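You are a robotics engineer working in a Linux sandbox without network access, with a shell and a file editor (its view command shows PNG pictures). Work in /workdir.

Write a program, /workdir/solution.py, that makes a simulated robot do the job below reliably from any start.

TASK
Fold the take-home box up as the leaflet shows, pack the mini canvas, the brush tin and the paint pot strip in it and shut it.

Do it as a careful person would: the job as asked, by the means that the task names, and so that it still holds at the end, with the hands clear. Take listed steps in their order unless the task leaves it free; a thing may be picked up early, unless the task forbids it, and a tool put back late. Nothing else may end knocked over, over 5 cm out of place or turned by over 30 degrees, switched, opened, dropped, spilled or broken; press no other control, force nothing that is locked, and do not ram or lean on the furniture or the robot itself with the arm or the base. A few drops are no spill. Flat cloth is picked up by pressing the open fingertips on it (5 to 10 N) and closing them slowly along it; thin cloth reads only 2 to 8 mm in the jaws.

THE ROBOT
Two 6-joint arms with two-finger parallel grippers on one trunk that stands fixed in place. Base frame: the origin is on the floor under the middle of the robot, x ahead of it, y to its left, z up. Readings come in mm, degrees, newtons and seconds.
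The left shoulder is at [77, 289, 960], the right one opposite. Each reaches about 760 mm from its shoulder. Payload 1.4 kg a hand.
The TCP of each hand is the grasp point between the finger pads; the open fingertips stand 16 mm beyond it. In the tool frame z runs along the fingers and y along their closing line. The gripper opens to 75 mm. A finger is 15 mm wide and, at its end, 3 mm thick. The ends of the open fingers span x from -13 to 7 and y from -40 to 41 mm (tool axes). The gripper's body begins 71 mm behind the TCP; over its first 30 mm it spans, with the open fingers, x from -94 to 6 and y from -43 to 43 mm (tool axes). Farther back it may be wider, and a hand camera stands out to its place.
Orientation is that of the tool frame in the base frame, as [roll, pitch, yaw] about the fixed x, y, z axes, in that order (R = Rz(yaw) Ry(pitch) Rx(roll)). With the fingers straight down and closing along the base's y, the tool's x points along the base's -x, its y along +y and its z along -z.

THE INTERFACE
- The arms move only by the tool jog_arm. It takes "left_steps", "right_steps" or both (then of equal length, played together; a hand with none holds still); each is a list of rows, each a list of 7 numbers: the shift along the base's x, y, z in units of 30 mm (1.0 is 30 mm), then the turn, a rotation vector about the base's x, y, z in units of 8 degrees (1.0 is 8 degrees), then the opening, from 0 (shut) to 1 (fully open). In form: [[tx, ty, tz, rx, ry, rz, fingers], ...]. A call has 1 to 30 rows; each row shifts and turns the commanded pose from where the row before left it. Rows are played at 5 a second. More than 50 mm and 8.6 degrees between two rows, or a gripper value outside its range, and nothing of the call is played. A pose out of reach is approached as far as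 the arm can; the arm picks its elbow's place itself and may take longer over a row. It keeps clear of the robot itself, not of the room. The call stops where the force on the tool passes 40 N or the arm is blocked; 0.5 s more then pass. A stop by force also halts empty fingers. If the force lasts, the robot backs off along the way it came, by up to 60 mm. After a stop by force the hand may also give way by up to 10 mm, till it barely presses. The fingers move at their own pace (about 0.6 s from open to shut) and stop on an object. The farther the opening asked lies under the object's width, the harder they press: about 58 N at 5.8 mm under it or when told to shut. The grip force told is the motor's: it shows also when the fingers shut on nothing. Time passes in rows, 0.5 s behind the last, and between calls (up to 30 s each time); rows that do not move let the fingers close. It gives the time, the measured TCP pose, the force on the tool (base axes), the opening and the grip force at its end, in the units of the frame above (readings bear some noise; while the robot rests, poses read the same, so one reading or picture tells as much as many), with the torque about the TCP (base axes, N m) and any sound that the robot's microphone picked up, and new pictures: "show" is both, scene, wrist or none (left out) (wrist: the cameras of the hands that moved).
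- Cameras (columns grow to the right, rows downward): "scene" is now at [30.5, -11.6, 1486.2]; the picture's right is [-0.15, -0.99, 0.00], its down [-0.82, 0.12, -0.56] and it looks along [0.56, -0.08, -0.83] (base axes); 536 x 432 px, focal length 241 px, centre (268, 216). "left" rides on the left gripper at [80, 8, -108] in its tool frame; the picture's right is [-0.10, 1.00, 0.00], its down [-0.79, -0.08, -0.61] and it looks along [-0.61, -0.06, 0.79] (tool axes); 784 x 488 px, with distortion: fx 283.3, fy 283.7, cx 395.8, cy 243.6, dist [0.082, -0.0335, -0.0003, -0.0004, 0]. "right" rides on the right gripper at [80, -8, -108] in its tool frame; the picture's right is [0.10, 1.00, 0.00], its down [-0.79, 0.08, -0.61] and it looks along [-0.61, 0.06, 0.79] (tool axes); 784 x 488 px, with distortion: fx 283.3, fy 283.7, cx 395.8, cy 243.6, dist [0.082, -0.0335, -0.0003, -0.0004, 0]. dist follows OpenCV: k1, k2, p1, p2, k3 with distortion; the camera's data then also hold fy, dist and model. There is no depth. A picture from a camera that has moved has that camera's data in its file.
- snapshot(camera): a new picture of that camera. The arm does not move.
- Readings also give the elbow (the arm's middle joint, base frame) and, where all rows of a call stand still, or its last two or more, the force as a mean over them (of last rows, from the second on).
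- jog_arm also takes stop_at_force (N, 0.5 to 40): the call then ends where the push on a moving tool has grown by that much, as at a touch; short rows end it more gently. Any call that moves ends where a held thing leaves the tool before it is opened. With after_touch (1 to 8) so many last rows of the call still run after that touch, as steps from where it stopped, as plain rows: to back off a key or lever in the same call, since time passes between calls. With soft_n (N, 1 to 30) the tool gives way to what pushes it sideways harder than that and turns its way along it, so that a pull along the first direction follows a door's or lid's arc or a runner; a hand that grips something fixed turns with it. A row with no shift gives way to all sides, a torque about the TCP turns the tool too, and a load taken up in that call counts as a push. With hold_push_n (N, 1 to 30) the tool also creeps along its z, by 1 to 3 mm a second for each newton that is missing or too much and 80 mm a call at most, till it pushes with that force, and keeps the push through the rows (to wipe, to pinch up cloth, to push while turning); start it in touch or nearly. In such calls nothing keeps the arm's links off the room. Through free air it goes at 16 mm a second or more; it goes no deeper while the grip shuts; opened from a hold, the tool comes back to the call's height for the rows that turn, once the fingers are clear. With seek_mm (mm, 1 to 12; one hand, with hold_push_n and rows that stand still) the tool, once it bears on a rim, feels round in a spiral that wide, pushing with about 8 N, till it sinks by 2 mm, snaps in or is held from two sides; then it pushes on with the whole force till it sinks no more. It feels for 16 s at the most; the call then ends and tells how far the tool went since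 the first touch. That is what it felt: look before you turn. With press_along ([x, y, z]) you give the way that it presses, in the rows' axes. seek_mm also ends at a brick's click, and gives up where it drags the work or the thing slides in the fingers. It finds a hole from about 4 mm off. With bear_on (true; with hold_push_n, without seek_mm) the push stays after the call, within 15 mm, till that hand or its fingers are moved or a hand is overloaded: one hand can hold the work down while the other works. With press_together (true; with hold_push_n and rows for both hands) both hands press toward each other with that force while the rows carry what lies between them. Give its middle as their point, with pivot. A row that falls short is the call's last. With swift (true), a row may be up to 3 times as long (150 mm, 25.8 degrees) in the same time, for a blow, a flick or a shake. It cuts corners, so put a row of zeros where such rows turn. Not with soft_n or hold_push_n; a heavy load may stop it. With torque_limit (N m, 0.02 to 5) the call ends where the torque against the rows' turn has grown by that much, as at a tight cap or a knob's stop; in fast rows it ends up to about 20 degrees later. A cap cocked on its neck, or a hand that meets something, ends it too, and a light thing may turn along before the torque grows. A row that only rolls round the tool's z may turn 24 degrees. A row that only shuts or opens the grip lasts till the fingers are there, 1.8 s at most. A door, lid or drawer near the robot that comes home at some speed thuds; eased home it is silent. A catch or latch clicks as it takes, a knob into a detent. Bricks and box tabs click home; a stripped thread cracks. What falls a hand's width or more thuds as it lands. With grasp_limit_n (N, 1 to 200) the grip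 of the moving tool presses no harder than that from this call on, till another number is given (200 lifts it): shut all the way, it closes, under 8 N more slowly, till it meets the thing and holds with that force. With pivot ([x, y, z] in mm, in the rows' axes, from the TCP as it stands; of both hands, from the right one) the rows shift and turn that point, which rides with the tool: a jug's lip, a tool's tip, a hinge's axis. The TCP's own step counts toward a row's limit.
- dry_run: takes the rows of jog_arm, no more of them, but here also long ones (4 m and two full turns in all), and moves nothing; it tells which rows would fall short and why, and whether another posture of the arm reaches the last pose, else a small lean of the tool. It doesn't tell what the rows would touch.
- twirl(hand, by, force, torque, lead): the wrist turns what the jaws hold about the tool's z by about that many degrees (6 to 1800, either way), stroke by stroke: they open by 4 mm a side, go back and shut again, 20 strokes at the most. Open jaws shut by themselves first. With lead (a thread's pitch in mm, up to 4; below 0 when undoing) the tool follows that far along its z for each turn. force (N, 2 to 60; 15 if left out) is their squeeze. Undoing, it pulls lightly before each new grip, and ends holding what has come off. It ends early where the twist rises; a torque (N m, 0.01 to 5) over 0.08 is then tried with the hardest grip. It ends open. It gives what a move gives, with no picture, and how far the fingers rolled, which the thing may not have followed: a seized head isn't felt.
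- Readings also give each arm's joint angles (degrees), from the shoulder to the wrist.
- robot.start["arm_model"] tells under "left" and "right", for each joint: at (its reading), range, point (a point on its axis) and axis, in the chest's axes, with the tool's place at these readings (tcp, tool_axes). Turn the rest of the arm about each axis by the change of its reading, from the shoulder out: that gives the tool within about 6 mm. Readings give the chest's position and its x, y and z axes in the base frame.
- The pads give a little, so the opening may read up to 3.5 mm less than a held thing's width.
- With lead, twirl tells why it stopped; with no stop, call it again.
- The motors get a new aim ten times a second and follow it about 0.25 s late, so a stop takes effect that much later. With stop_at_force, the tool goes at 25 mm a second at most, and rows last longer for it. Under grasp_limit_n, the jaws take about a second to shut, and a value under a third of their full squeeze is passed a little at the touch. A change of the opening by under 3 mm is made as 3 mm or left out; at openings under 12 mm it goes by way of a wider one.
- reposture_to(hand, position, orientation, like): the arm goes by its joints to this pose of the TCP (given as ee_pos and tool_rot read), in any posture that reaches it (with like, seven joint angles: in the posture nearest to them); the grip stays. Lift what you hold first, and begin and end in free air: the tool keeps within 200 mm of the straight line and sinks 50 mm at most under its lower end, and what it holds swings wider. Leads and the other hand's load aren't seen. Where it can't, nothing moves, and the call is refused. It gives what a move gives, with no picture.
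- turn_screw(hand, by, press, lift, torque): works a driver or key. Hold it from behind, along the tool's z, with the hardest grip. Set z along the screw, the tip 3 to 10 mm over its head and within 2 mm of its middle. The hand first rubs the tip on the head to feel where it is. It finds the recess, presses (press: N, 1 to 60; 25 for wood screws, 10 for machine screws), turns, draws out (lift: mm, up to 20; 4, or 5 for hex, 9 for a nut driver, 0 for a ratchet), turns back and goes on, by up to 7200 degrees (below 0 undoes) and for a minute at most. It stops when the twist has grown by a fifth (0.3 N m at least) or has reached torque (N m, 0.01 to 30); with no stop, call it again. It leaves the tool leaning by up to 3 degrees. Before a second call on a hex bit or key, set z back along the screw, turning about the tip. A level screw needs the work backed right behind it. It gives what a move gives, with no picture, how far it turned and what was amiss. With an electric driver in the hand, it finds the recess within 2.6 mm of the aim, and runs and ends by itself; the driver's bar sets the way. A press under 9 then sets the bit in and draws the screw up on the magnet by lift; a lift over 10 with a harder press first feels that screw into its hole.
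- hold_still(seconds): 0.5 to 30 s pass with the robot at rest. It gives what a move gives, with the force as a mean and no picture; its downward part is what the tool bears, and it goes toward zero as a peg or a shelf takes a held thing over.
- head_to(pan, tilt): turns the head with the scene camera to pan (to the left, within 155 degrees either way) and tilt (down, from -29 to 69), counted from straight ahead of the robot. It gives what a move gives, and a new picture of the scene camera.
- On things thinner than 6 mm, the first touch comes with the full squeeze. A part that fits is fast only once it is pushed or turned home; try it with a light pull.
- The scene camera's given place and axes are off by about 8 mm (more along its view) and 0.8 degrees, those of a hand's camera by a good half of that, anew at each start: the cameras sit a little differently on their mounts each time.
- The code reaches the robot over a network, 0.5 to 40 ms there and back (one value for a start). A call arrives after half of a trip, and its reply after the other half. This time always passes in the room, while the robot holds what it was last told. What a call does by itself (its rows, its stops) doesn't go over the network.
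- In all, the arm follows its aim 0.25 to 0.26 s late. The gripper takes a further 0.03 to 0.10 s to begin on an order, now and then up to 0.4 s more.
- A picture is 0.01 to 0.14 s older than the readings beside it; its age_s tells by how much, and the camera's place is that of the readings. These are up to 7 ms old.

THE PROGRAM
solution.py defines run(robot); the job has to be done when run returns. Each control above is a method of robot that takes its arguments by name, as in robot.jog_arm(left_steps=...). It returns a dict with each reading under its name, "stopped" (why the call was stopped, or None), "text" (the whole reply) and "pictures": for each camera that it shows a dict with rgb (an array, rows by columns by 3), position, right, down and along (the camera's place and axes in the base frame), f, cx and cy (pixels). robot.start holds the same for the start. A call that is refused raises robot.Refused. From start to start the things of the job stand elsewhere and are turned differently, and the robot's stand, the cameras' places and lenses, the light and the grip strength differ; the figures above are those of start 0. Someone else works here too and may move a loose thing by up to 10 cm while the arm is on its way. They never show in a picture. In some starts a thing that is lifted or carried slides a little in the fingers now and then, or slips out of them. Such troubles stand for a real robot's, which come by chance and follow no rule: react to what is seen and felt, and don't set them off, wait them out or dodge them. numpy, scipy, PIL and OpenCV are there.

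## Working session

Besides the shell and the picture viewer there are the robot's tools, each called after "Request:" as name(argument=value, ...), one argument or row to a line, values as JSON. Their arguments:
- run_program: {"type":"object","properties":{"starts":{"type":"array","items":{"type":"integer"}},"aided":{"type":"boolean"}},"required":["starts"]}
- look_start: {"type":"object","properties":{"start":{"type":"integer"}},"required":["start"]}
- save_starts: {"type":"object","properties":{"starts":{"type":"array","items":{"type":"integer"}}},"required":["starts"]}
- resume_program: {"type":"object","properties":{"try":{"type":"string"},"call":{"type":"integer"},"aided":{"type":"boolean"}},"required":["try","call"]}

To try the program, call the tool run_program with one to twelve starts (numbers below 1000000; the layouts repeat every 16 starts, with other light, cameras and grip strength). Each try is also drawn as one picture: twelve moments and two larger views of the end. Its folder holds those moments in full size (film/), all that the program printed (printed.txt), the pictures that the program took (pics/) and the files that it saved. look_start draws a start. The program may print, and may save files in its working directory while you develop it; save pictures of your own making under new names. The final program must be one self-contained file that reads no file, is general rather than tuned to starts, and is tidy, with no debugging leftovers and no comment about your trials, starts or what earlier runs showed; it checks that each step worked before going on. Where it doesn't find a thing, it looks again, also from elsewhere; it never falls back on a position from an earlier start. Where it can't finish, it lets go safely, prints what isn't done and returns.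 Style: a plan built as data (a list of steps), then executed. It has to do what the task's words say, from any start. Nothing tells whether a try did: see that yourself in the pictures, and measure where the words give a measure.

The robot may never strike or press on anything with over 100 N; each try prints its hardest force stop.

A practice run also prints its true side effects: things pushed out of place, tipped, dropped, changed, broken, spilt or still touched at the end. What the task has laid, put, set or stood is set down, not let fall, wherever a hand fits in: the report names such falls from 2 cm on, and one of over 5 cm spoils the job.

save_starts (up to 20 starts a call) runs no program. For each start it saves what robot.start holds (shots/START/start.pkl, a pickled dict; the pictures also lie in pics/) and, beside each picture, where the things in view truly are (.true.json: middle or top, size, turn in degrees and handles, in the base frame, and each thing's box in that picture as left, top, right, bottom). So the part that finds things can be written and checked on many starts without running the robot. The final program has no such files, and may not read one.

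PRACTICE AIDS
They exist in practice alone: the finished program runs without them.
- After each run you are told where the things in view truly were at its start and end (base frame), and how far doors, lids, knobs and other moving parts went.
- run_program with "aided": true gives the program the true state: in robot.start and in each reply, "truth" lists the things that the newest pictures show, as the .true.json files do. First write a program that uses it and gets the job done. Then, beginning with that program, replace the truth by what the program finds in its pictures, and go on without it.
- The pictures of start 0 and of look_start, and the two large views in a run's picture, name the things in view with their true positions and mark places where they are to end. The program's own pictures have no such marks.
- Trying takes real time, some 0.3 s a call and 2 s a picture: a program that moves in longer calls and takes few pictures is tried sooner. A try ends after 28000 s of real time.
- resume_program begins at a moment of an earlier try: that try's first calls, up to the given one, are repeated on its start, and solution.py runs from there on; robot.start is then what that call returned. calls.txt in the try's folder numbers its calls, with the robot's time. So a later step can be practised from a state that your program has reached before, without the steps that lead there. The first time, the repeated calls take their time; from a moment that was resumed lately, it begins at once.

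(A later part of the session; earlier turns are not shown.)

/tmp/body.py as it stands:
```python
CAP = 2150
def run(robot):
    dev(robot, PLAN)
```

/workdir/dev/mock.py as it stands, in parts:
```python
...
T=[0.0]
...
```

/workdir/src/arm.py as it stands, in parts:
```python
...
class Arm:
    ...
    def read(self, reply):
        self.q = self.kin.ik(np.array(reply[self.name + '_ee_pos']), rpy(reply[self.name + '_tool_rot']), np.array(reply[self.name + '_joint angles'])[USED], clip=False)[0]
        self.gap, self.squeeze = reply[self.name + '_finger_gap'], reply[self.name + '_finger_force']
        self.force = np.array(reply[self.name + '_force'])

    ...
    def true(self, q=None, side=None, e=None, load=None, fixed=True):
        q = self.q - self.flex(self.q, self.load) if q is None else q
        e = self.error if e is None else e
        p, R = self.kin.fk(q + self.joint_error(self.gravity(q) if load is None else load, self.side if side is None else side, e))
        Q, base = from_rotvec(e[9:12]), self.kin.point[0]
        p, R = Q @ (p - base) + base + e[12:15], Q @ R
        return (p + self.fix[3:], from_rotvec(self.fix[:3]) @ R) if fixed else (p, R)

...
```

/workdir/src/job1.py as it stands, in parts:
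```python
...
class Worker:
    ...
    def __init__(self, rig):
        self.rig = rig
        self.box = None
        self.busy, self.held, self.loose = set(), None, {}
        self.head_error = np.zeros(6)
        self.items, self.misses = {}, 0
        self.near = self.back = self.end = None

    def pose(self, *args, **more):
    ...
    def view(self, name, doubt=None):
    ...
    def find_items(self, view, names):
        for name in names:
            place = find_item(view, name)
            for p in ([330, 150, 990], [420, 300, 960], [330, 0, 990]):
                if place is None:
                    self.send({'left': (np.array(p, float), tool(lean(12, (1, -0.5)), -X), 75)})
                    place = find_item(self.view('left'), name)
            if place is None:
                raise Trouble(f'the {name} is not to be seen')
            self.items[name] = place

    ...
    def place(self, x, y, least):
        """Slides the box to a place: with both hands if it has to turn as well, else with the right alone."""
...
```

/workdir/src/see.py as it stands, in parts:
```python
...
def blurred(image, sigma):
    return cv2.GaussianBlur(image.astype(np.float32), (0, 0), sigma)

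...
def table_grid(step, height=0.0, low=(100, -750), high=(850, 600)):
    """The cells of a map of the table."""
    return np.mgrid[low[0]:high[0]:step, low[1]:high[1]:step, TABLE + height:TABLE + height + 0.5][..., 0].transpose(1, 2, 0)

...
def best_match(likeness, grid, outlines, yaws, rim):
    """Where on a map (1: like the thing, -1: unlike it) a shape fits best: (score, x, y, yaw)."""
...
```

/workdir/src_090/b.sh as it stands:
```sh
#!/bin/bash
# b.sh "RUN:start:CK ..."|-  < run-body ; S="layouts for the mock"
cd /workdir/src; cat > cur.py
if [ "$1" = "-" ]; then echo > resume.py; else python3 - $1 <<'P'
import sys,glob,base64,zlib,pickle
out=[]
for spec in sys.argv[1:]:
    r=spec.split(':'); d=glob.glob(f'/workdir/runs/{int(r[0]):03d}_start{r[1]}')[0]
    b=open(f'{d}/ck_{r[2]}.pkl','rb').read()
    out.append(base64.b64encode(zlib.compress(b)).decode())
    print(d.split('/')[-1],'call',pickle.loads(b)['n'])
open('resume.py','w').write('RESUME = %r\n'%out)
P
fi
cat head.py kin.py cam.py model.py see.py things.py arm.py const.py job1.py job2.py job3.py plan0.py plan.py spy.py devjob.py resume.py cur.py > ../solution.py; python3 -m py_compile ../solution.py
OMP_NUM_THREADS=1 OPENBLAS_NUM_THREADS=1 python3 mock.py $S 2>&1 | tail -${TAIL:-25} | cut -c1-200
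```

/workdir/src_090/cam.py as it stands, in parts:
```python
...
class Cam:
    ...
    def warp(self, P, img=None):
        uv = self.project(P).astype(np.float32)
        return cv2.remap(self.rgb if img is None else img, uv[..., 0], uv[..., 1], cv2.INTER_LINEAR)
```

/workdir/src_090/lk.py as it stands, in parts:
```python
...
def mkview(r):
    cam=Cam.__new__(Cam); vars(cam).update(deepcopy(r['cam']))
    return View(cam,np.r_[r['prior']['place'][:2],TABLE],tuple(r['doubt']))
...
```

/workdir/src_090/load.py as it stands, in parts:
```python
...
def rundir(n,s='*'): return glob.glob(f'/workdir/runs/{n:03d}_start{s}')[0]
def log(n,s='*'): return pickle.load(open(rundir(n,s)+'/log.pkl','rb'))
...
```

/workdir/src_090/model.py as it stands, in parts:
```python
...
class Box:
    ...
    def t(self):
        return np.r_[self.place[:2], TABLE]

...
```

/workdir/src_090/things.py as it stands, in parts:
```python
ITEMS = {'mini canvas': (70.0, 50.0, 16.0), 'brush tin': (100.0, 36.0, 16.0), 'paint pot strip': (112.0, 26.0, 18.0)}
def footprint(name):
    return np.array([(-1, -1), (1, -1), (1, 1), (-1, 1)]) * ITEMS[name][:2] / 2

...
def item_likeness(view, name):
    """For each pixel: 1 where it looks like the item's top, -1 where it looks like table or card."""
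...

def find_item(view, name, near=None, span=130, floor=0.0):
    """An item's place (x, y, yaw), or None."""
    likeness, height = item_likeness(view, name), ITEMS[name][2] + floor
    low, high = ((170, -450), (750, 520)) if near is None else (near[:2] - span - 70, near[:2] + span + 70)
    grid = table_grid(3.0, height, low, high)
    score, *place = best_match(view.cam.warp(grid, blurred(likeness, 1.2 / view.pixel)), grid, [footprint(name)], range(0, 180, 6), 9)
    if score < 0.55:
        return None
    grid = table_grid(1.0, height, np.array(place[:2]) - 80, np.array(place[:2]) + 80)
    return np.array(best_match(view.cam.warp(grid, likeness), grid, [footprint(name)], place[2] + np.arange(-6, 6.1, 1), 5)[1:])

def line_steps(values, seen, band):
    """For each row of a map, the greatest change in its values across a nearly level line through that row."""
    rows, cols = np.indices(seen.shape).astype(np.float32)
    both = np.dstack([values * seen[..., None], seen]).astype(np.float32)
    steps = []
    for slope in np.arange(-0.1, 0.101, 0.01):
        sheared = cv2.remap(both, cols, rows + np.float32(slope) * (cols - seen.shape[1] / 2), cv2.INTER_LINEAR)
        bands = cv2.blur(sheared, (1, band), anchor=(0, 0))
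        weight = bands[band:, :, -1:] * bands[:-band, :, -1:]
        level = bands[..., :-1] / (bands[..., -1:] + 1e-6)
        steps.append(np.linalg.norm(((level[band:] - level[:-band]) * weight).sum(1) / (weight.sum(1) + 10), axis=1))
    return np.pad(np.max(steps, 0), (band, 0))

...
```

View /tmp/m.png

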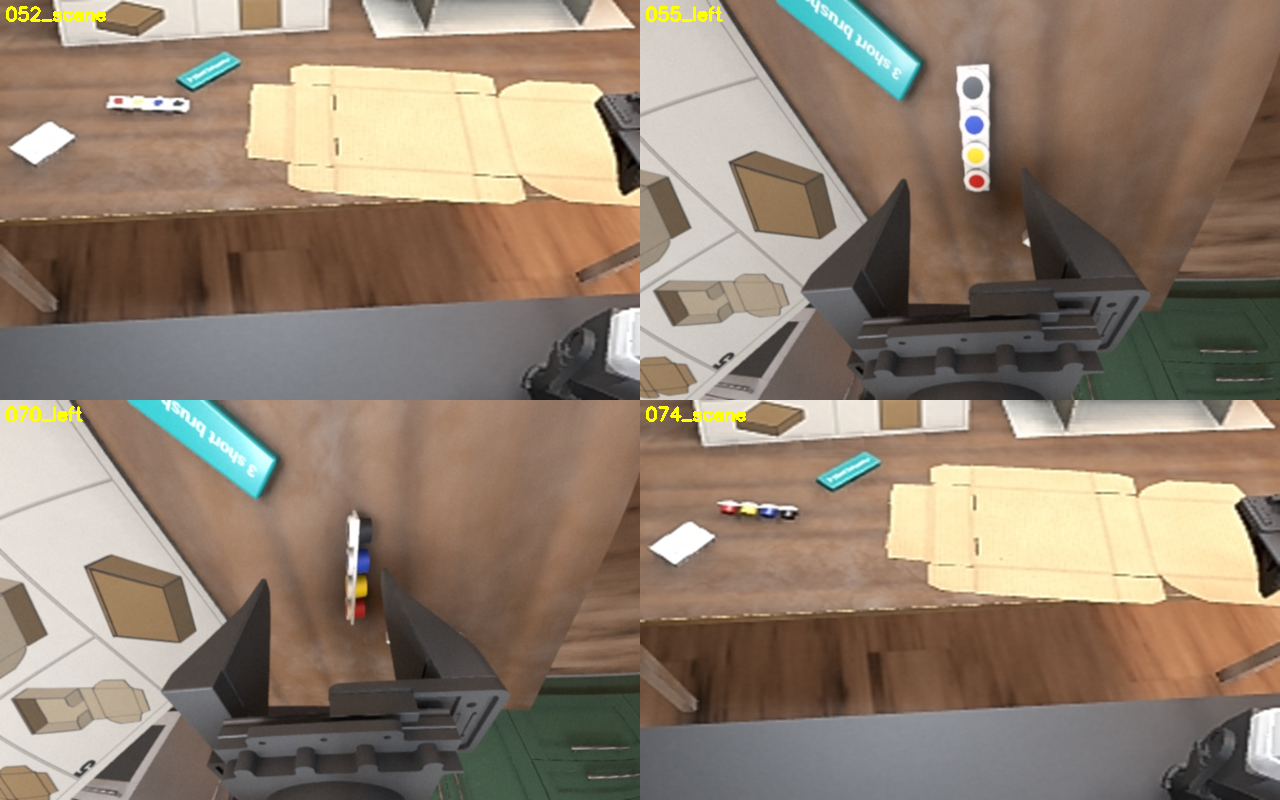

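```bash
cd /workdir/src; cat lk.py; grep -n "def best_match" -A22 see.py; grep -n "class View" -A32 see.py
```

```text
exec(open('head.py').read()); exec(open('load.py').read())
for f in ('const','job1'): exec(compile(open(f+'.py').read(),f+'.py','exec'))
def mkview(r):
    cam=Cam.__new__(Cam); vars(cam).update(deepcopy(r['cam']))
    return View(cam,np.r_[r['prior']['place'][:2],TABLE],tuple(r['doubt']))
def cases(run,s):
    L=pickle.load(open(rundir(run,s)+'/looks.pkl','rb')); out=[]
    for i,r in enumerate(L):
        if r['kind']=='look':
            vs=L[i+1:i+2+len(r['hands'])]
            nxt=next((v for v in L[i+2+len(r['hands']):i+4+len(r['hands'])] if v['kind']=='view' and v['name']!='scene'),None)
            if nxt is not None and (max(abs(nxt['truth'][k]-vs[-1]['truth'][k]) for k in vs[-1]['truth'])>2 or np.abs(np.array(nxt['tbox']['centre'])-vs[-1]['tbox']['centre']).max()>1): nxt=None
            out.append(dict(id=(run,s,vs[-1]['n']),views=vs,next=nxt,k=r['k'],prior=vs[0]['prior'],truth=vs[-1]['truth'],tbox=vs[-1]['tbox'],offset=vs[-1]['offset']))
    return out
def worker(c):
    w=Worker(type('R',(),dict(clicks=0))); w.box=Box(*c['prior']['place'],c['prior']['angle']); w.tell=lambda *a,**k: None
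    return w
def errs(c,box,lim=6): return {k:(round(box.angle[k]),round(v)) for k,v in c['truth'].items() if abs(box.angle[k]-v)>lim}
224:def best_match(likeness, grid, outlines, yaws, rim):
225-    """Where on a map (1: like the thing, -1: unlike it) a shape fits best: (score, x, y, yaw)."""
226-    step = grid[1, 0, 0] - grid[0, 0, 0]
227-    half = int((max(np.linalg.norm(o, axis=1).max() for o in outlines) + rim) / step) + 2
228-    padded, best = np.pad(likeness, half), (-9, 0, 0, 0)
229-    for yaw in yaws:
230-        shape = drawn(outlines, yaw, step, half)
231-        ring = grown(shape, int(rim / step + 0.5)) - shape
232-        score = cv2.matchTemplate(padded, (shape / shape.sum() - ring / ring.sum()) / 2, cv2.TM_CCORR)
233-        best = max(best, (score.max(), *grid[np.unravel_index(score.argmax(), score.shape)][:2], yaw))
234-    return best
235-
236-def find_blank(view):
237-    """The flat blank's rough place, from the shape of the card in a picture."""
238-    grid = table_grid(6.0)
239-    likeness = view.cam.warp(grid, ((2 * view.card - 1) * (view.cam.mask == 0)).astype(np.float32))
240-    score, *place = best_match(likeness, grid, [p[3] for p in PANELS.values()], range(0, 360, 3), 30)
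241-    return Box(*place) if score > 0.4 else None
36:class View:
37-    """A picture made ready for finding card: the card is yellower than the table, and the robot is grey."""
38-
39-    def __init__(self, cam, near, doubt):
40-        self.cam, self.doubt = cam, np.repeat(doubt, 3)
41-        self.pixel = np.linalg.norm(cam.t - near) / cam.f[0]
42-        self.fine = 1 if self.pixel > 2 else 2
43-        level = np.log(blurred(cam.rgb, 0.6 * self.fine) + 8)
44-        tint = level[..., :2] - level[..., 1:]
45-        grey = tint[(cam.mask > 0) & (np.abs(tint).sum(2) < 0.18) & (level[..., 1] < 5.45)]
46-        red, yellow = (tint - np.median(grey, 0) if len(grey) else tint).transpose(2, 0, 1)
47-        self.colour = np.dstack([np.sqrt(blurred(cam.rgb[..., 1], 0.5 * self.fine) + 8) / 5, 1.5 * red, 1.5 * yellow])
48-        self.red, self.yellow, self.warmth, hue = red, yellow, red + yellow, 0.6 * yellow - red
49-        around = cam.project(near + np.mgrid[-150:151:10, -300:301:10, 0:1].reshape(3, -1).T)
50-        hues = lookup(hue, around)[lookup(self.warmth * (cam.mask == 0), around) > 0.2]
51-        table = min(np.percentile(hues, 18), np.percentile(hues, 90) - 0.11) if len(hues) > 20 else -0.1
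52-        table = min(table, -0.085) if self.fine > 1 else table
53-        self.cold = (self.warmth < 0.13) | (cam.mask > 0)
54-        self.card = np.clip((hue - table - 0.04) / 0.05, 0, 1) * ~self.cold
55-        self.free = 1 - grown(self.cold, 2 * self.fine)
56-        self.free[:3] = self.free[-3:] = self.free[:, :3] = self.free[:, -3:] = 0
57-        gx, gy = (cv2.Sobel(self.colour, cv2.CV_32F, *d) * self.fine / 8 for d in ((1, 0), (0, 1)))
58-        xx, xy, yy = (gx * gx).sum(2), (gx * gy).sum(2), (gy * gy).sum(2)
59-        near_card = np.minimum(1, 1.3 * grown(blurred(self.card, 0.6 * self.fine), 2 * self.fine))
60-        self.grain = np.dstack([xx - yy, 2 * xy]) * (self.free * near_card / (xx + yy + 0.05 ** 2))[..., None]
61-
62-    def edge_map(self, blur_mm):
63-        """For each pixel the direction of the card's edge there (as a doubled angle), and whether it is in plain view."""
64-        sigma = max(0.7, blur_mm / self.pixel)
65-        return np.dstack([blurred(self.grain, sigma) * max(1, sigma / self.fine), self.free])
66-
67-    def edges(self, box, chosen=True, **angles):
68-        """The edge points that should show: their numbers, places, and the picture's direction across them."""
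```

```bash
cd /workdir/src; cat > /tmp/ti.py <<'P'
import os; os.chdir('/workdir/src')
exec(open('lk.py').read())
L=pickle.load(open(rundir(91,48)+'/looks.pkl','rb'))
name='paint pot strip'
for r in L:
    if r['kind']!='view' or r['n']<35: continue
    v=mkview(r); lk=item_likeness(v,name)
    out=[]
    for k in (1,0.6):
        grid=table_grid(3.0,18,(170,-450),(690,520))
        s=best_match(v.cam.warp(grid,blurred(lk,1.2/v.pixel)),grid,[footprint(name)*[1,k]],range(0,180,6),9)
        out.append(np.round(s,2))
    grid=table_grid(3.0,18,(170,-450),(750,520))
    out.append(np.round(best_match(v.cam.warp(grid,blurred(lk,1.2/v.pixel)),grid,[footprint(name)],range(0,180,6),9),2))
    print(r['n'],r['name'],*[o.tolist() for o in out])
P
python3 /tmp/ti.py
```

```text
42 scene [0.64, 569.0, 48.0, 84.0] [0.43, 560.0, 48.0, 84.0] [0.64, 569.0, 48.0, 84.0]
44 left [0.73, 566.0, 45.0, 84.0] [0.44, 569.0, 45.0, 84.0] [0.73, 566.0, 45.0, 84.0]
56 left [0.5, 554.0, 84.0, 78.0] [0.62, 551.0, 84.0, 84.0] [0.5, 554.0, 84.0, 78.0]
59 scene [0.49, 557.0, 93.0, 78.0] [0.42, 563.0, 87.0, 72.0] [0.57, 734.0, 126.0, 90.0]
63 right [0.55, 575.0, 87.0, 78.0] [0.67, 575.0, 90.0, 78.0] [0.55, 575.0, 87.0, 78.0]
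```

```bash
cd /workdir/src; python3 - <<'P'
s=open('things.py').read()
old=s[s.index('def find_item('):s.index('def line_steps')]
new='''def find_item(view, name, near=None, span=130, floor=0.0, back=765):
    """An item's place (x, y, yaw), or None. The strip may lie on its side, and then looks narrower."""
    likeness, height = item_likeness(view, name), ITEMS[name][2] + floor
    low, high = ((170, -450), (back - 15, 520)) if near is None else (near[:2] - span - 70, near[:2] + span + 70)
    grid = table_grid(3.0, height, low, high)
    coarse = view.cam.warp(grid, blurred(likeness, 1.2 / view.pixel))
    for width in (1, 0.6) if name == 'paint pot strip' else (1,):
        shape = [footprint(name) * [1, width]]
        score, *place = best_match(coarse, grid, shape, range(0, 180, 6), 9)
        if score >= 0.55:
            grid = table_grid(1.0, height, np.array(place[:2]) - 80, np.array(place[:2]) + 80)
            return np.array(best_match(view.cam.warp(grid, likeness), grid, shape, place[2] + np.arange(-6, 6.1, 1), 5)[1:])
    return None

'''
open('things.py','w').write(s.replace(old,new))
s=open('job1.py').read()
s=s.replace("            place = find_item(view, name)\n","            place = find_item(view, name, back=self.back)\n").replace("place = find_item(self.view('left'), name)\n","place = find_item(self.view('left'), name, back=self.back)\n")
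s=s.replace("        self.near = self.back = self.end = None\n","        self.near, self.back, self.end = None, 765, None\n")
open('job1.py','w').write(s)
P
cat > /tmp/ti.py <<'P'
import os; os.chdir('/workdir/src')
exec(open('lk.py').read())
for run,s,back in ((91,48,732),(90,51,560),(90,54,560),(90,58,560)):
  L=pickle.load(open(rundir(run,s)+'/looks.pkl','rb'))
  print(open(rundir(run,s)+'/log.txt').read().split('\n')[1][:40])
  for r in [r for r in L if r['kind']=='view' and r['name']=='scene' and r['prior']][:3]:
    v=mkview(r)
    print(r['n'],[None if (p:=find_item(v,n,back=back)) is None else p.round().tolist() for n in ITEMS])
P
python3 /tmp/ti.py; python3 - <<'P'
import json,glob
for s in range(16):
    try: T={t['name']:t for t in json.load(open(f'/workdir/shots/{s}/pics/000_scene.true.json'))['things']}
    except Exception as e: continue
    print(s,[ (n[:6],[round(x) for x in T[n]['centre'][:2]]) for n in ('mini canvas','brush tin','paint pot strip') if n in T])
P
grep -h "^2 table\|^[3-5] table" ../runs/09*/log.txt | cut -c1-40 | sort -u | head -30
printf 'CAP = 1950\ndef run(robot):\n    dev(robot, PLAN)\n' > /tmp/body.py; S="0 3" FAST=1 ./b.sh - < /tmp/body.py
```

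```text
2 table 356.0 732.0 350.0 [254|97%] off=
23 [[495.0, 189.0, 136.0], [635.0, -42.0, 127.0], [568.0, 48.0, 84.0]]
42 [[495.0, 189.0, 136.0], [636.0, -42.0, 127.0], [568.0, 48.0, 84.0]]
59 [[495.0, 189.0, 136.0], [635.0, -42.0, 127.0], None]
2 table 204.0 580.0 434.0 [276|94%] off=
59 [[313.0, 175.0, 22.0], [430.0, 228.0, 3.0], [316.0, 267.0, 42.0]]
60 [[314.0, 175.0, 22.0], [430.0, 228.0, 3.0], [316.0, 267.0, 42.0]]
101 [[316.0, 176.0, 22.0], [432.0, 229.0, 3.0], [318.0, 268.0, 42.0]]
2 table 212.0 596.0 498.0 [224|96%] off=
49 [[325.0, 177.0, 158.0], [425.0, 183.0, 77.0], [489.0, 200.0, 80.0]]
50 [[325.0, 177.0, 158.0], [425.0, 183.0, 77.0], [489.0, 200.0, 81.0]]
105 [[325.0, 177.0, 158.0], [426.0, 183.0, 77.0], [489.0, 200.0, 80.0]]
2 table 204.0 584.0 506.0 [287|94%] off=
23 [[276.0, 318.0, 125.0], [418.0, 284.0, 112.0], [412.0, 151.0, 165.0]]
35 [[276.0, 318.0, 125.0], [418.0, 284.0, 112.0], [412.0, 151.0, 165.0]]
36 [[276.0, 318.0, 125.0], [418.0, 284.0, 112.0], [412.0, 151.0, 165.0]]
0 [('mini c', [486, 188]), ('brush ', [636, -44]), ('paint ', [495, 9])]
1 [('mini c', [437, 260]), ('brush ', [569, 20]), ('paint ', [434, 66])]
2 [('mini c', [454, 171]), ('brush ', [565, 235]), ('paint ', [616, 61])]
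3 [('mini c', [399, 162]), ('brush ', [417, 246]), ('paint ', [281, 88])]
4 [('mini c', [424, 209]), ('brush ', [545, 243]), ('paint ', [394, 104])]
5 [('mini c', [491, 243]), ('brush ', [503, 65]), ('paint ', [343, 131])]
6 [('mini c', [306, 176]), ('brush ', [402, 156]), ('paint ', [472, 198])]
7 [('mini c', [400, 185]), ('brush ', [494, 116]), ('paint ', [319, 74])]
8 [('mini c', [362, 214]), ('brush ', [481, 142]), ('paint ', [279, 128])]
9 [('mini c', [403, 215]), ('brush ', [552, 249]), ('paint ', [486, 120])]
10 [('mini c', [264, 315]), ('brush ', [402, 279]), ('paint ', [403, 147])]
11 [('mini c', [482, 162]), ('brush ', [512, 32]), ('paint ', [395, -15])]
12 [('mini c', [427, 238]), ('brush ', [333, 307]), ('paint ', [515, 136])]
13 [('mini c', [333, 345]), ('brush ', [481, 187]), ('paint ', [344, 153])]
14 [('mini c', [490, 84]), ('brush ', [606, 17]), ('paint ', [523, -66])]
15 [('mini c', [338, 96]), ('brush ', [438, 205]), ('paint ', [481, 50])]
2 table 204.0 580.0 434.0 [276|94%] off=
2 table 204.0 584.0 506.0 [287|94%] off=
2 table 212.0 596.0 498.0 [224|96%] off=
2 table 220.0 608.0 358.0 [271|97%] off=
2 table 244.0 612.0 410.0 [285|97%] off=
2 table 260.0 616.0 406.0 [300|95%] off=
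2 table 304.0 680.0 410.0 [248|99%] off=
2 table 308.0 680.0 402.0 [243|98%] off=
2 table 344.0 720.0 434.0 [275|94%] off=
2 table 348.0 728.0 298.0 [241|99%] off=
2 table 348.0 728.0 438.0 [286|95%] off=
2 table 356.0 732.0 342.0 [247|96%] off=
2 table 356.0 732.0 350.0 [253|97%] off=
2 table 356.0 732.0 350.0 [254|97%] off=
2 table 360.0 736.0 370.0 [259|99%] off=
2 table 364.0 748.0 298.0 [240|98%] off=
   shoved brush tin
mock 0: sim 1320s cpu 26.3s
mock 3: sim 1131s cpu 17.4s
```

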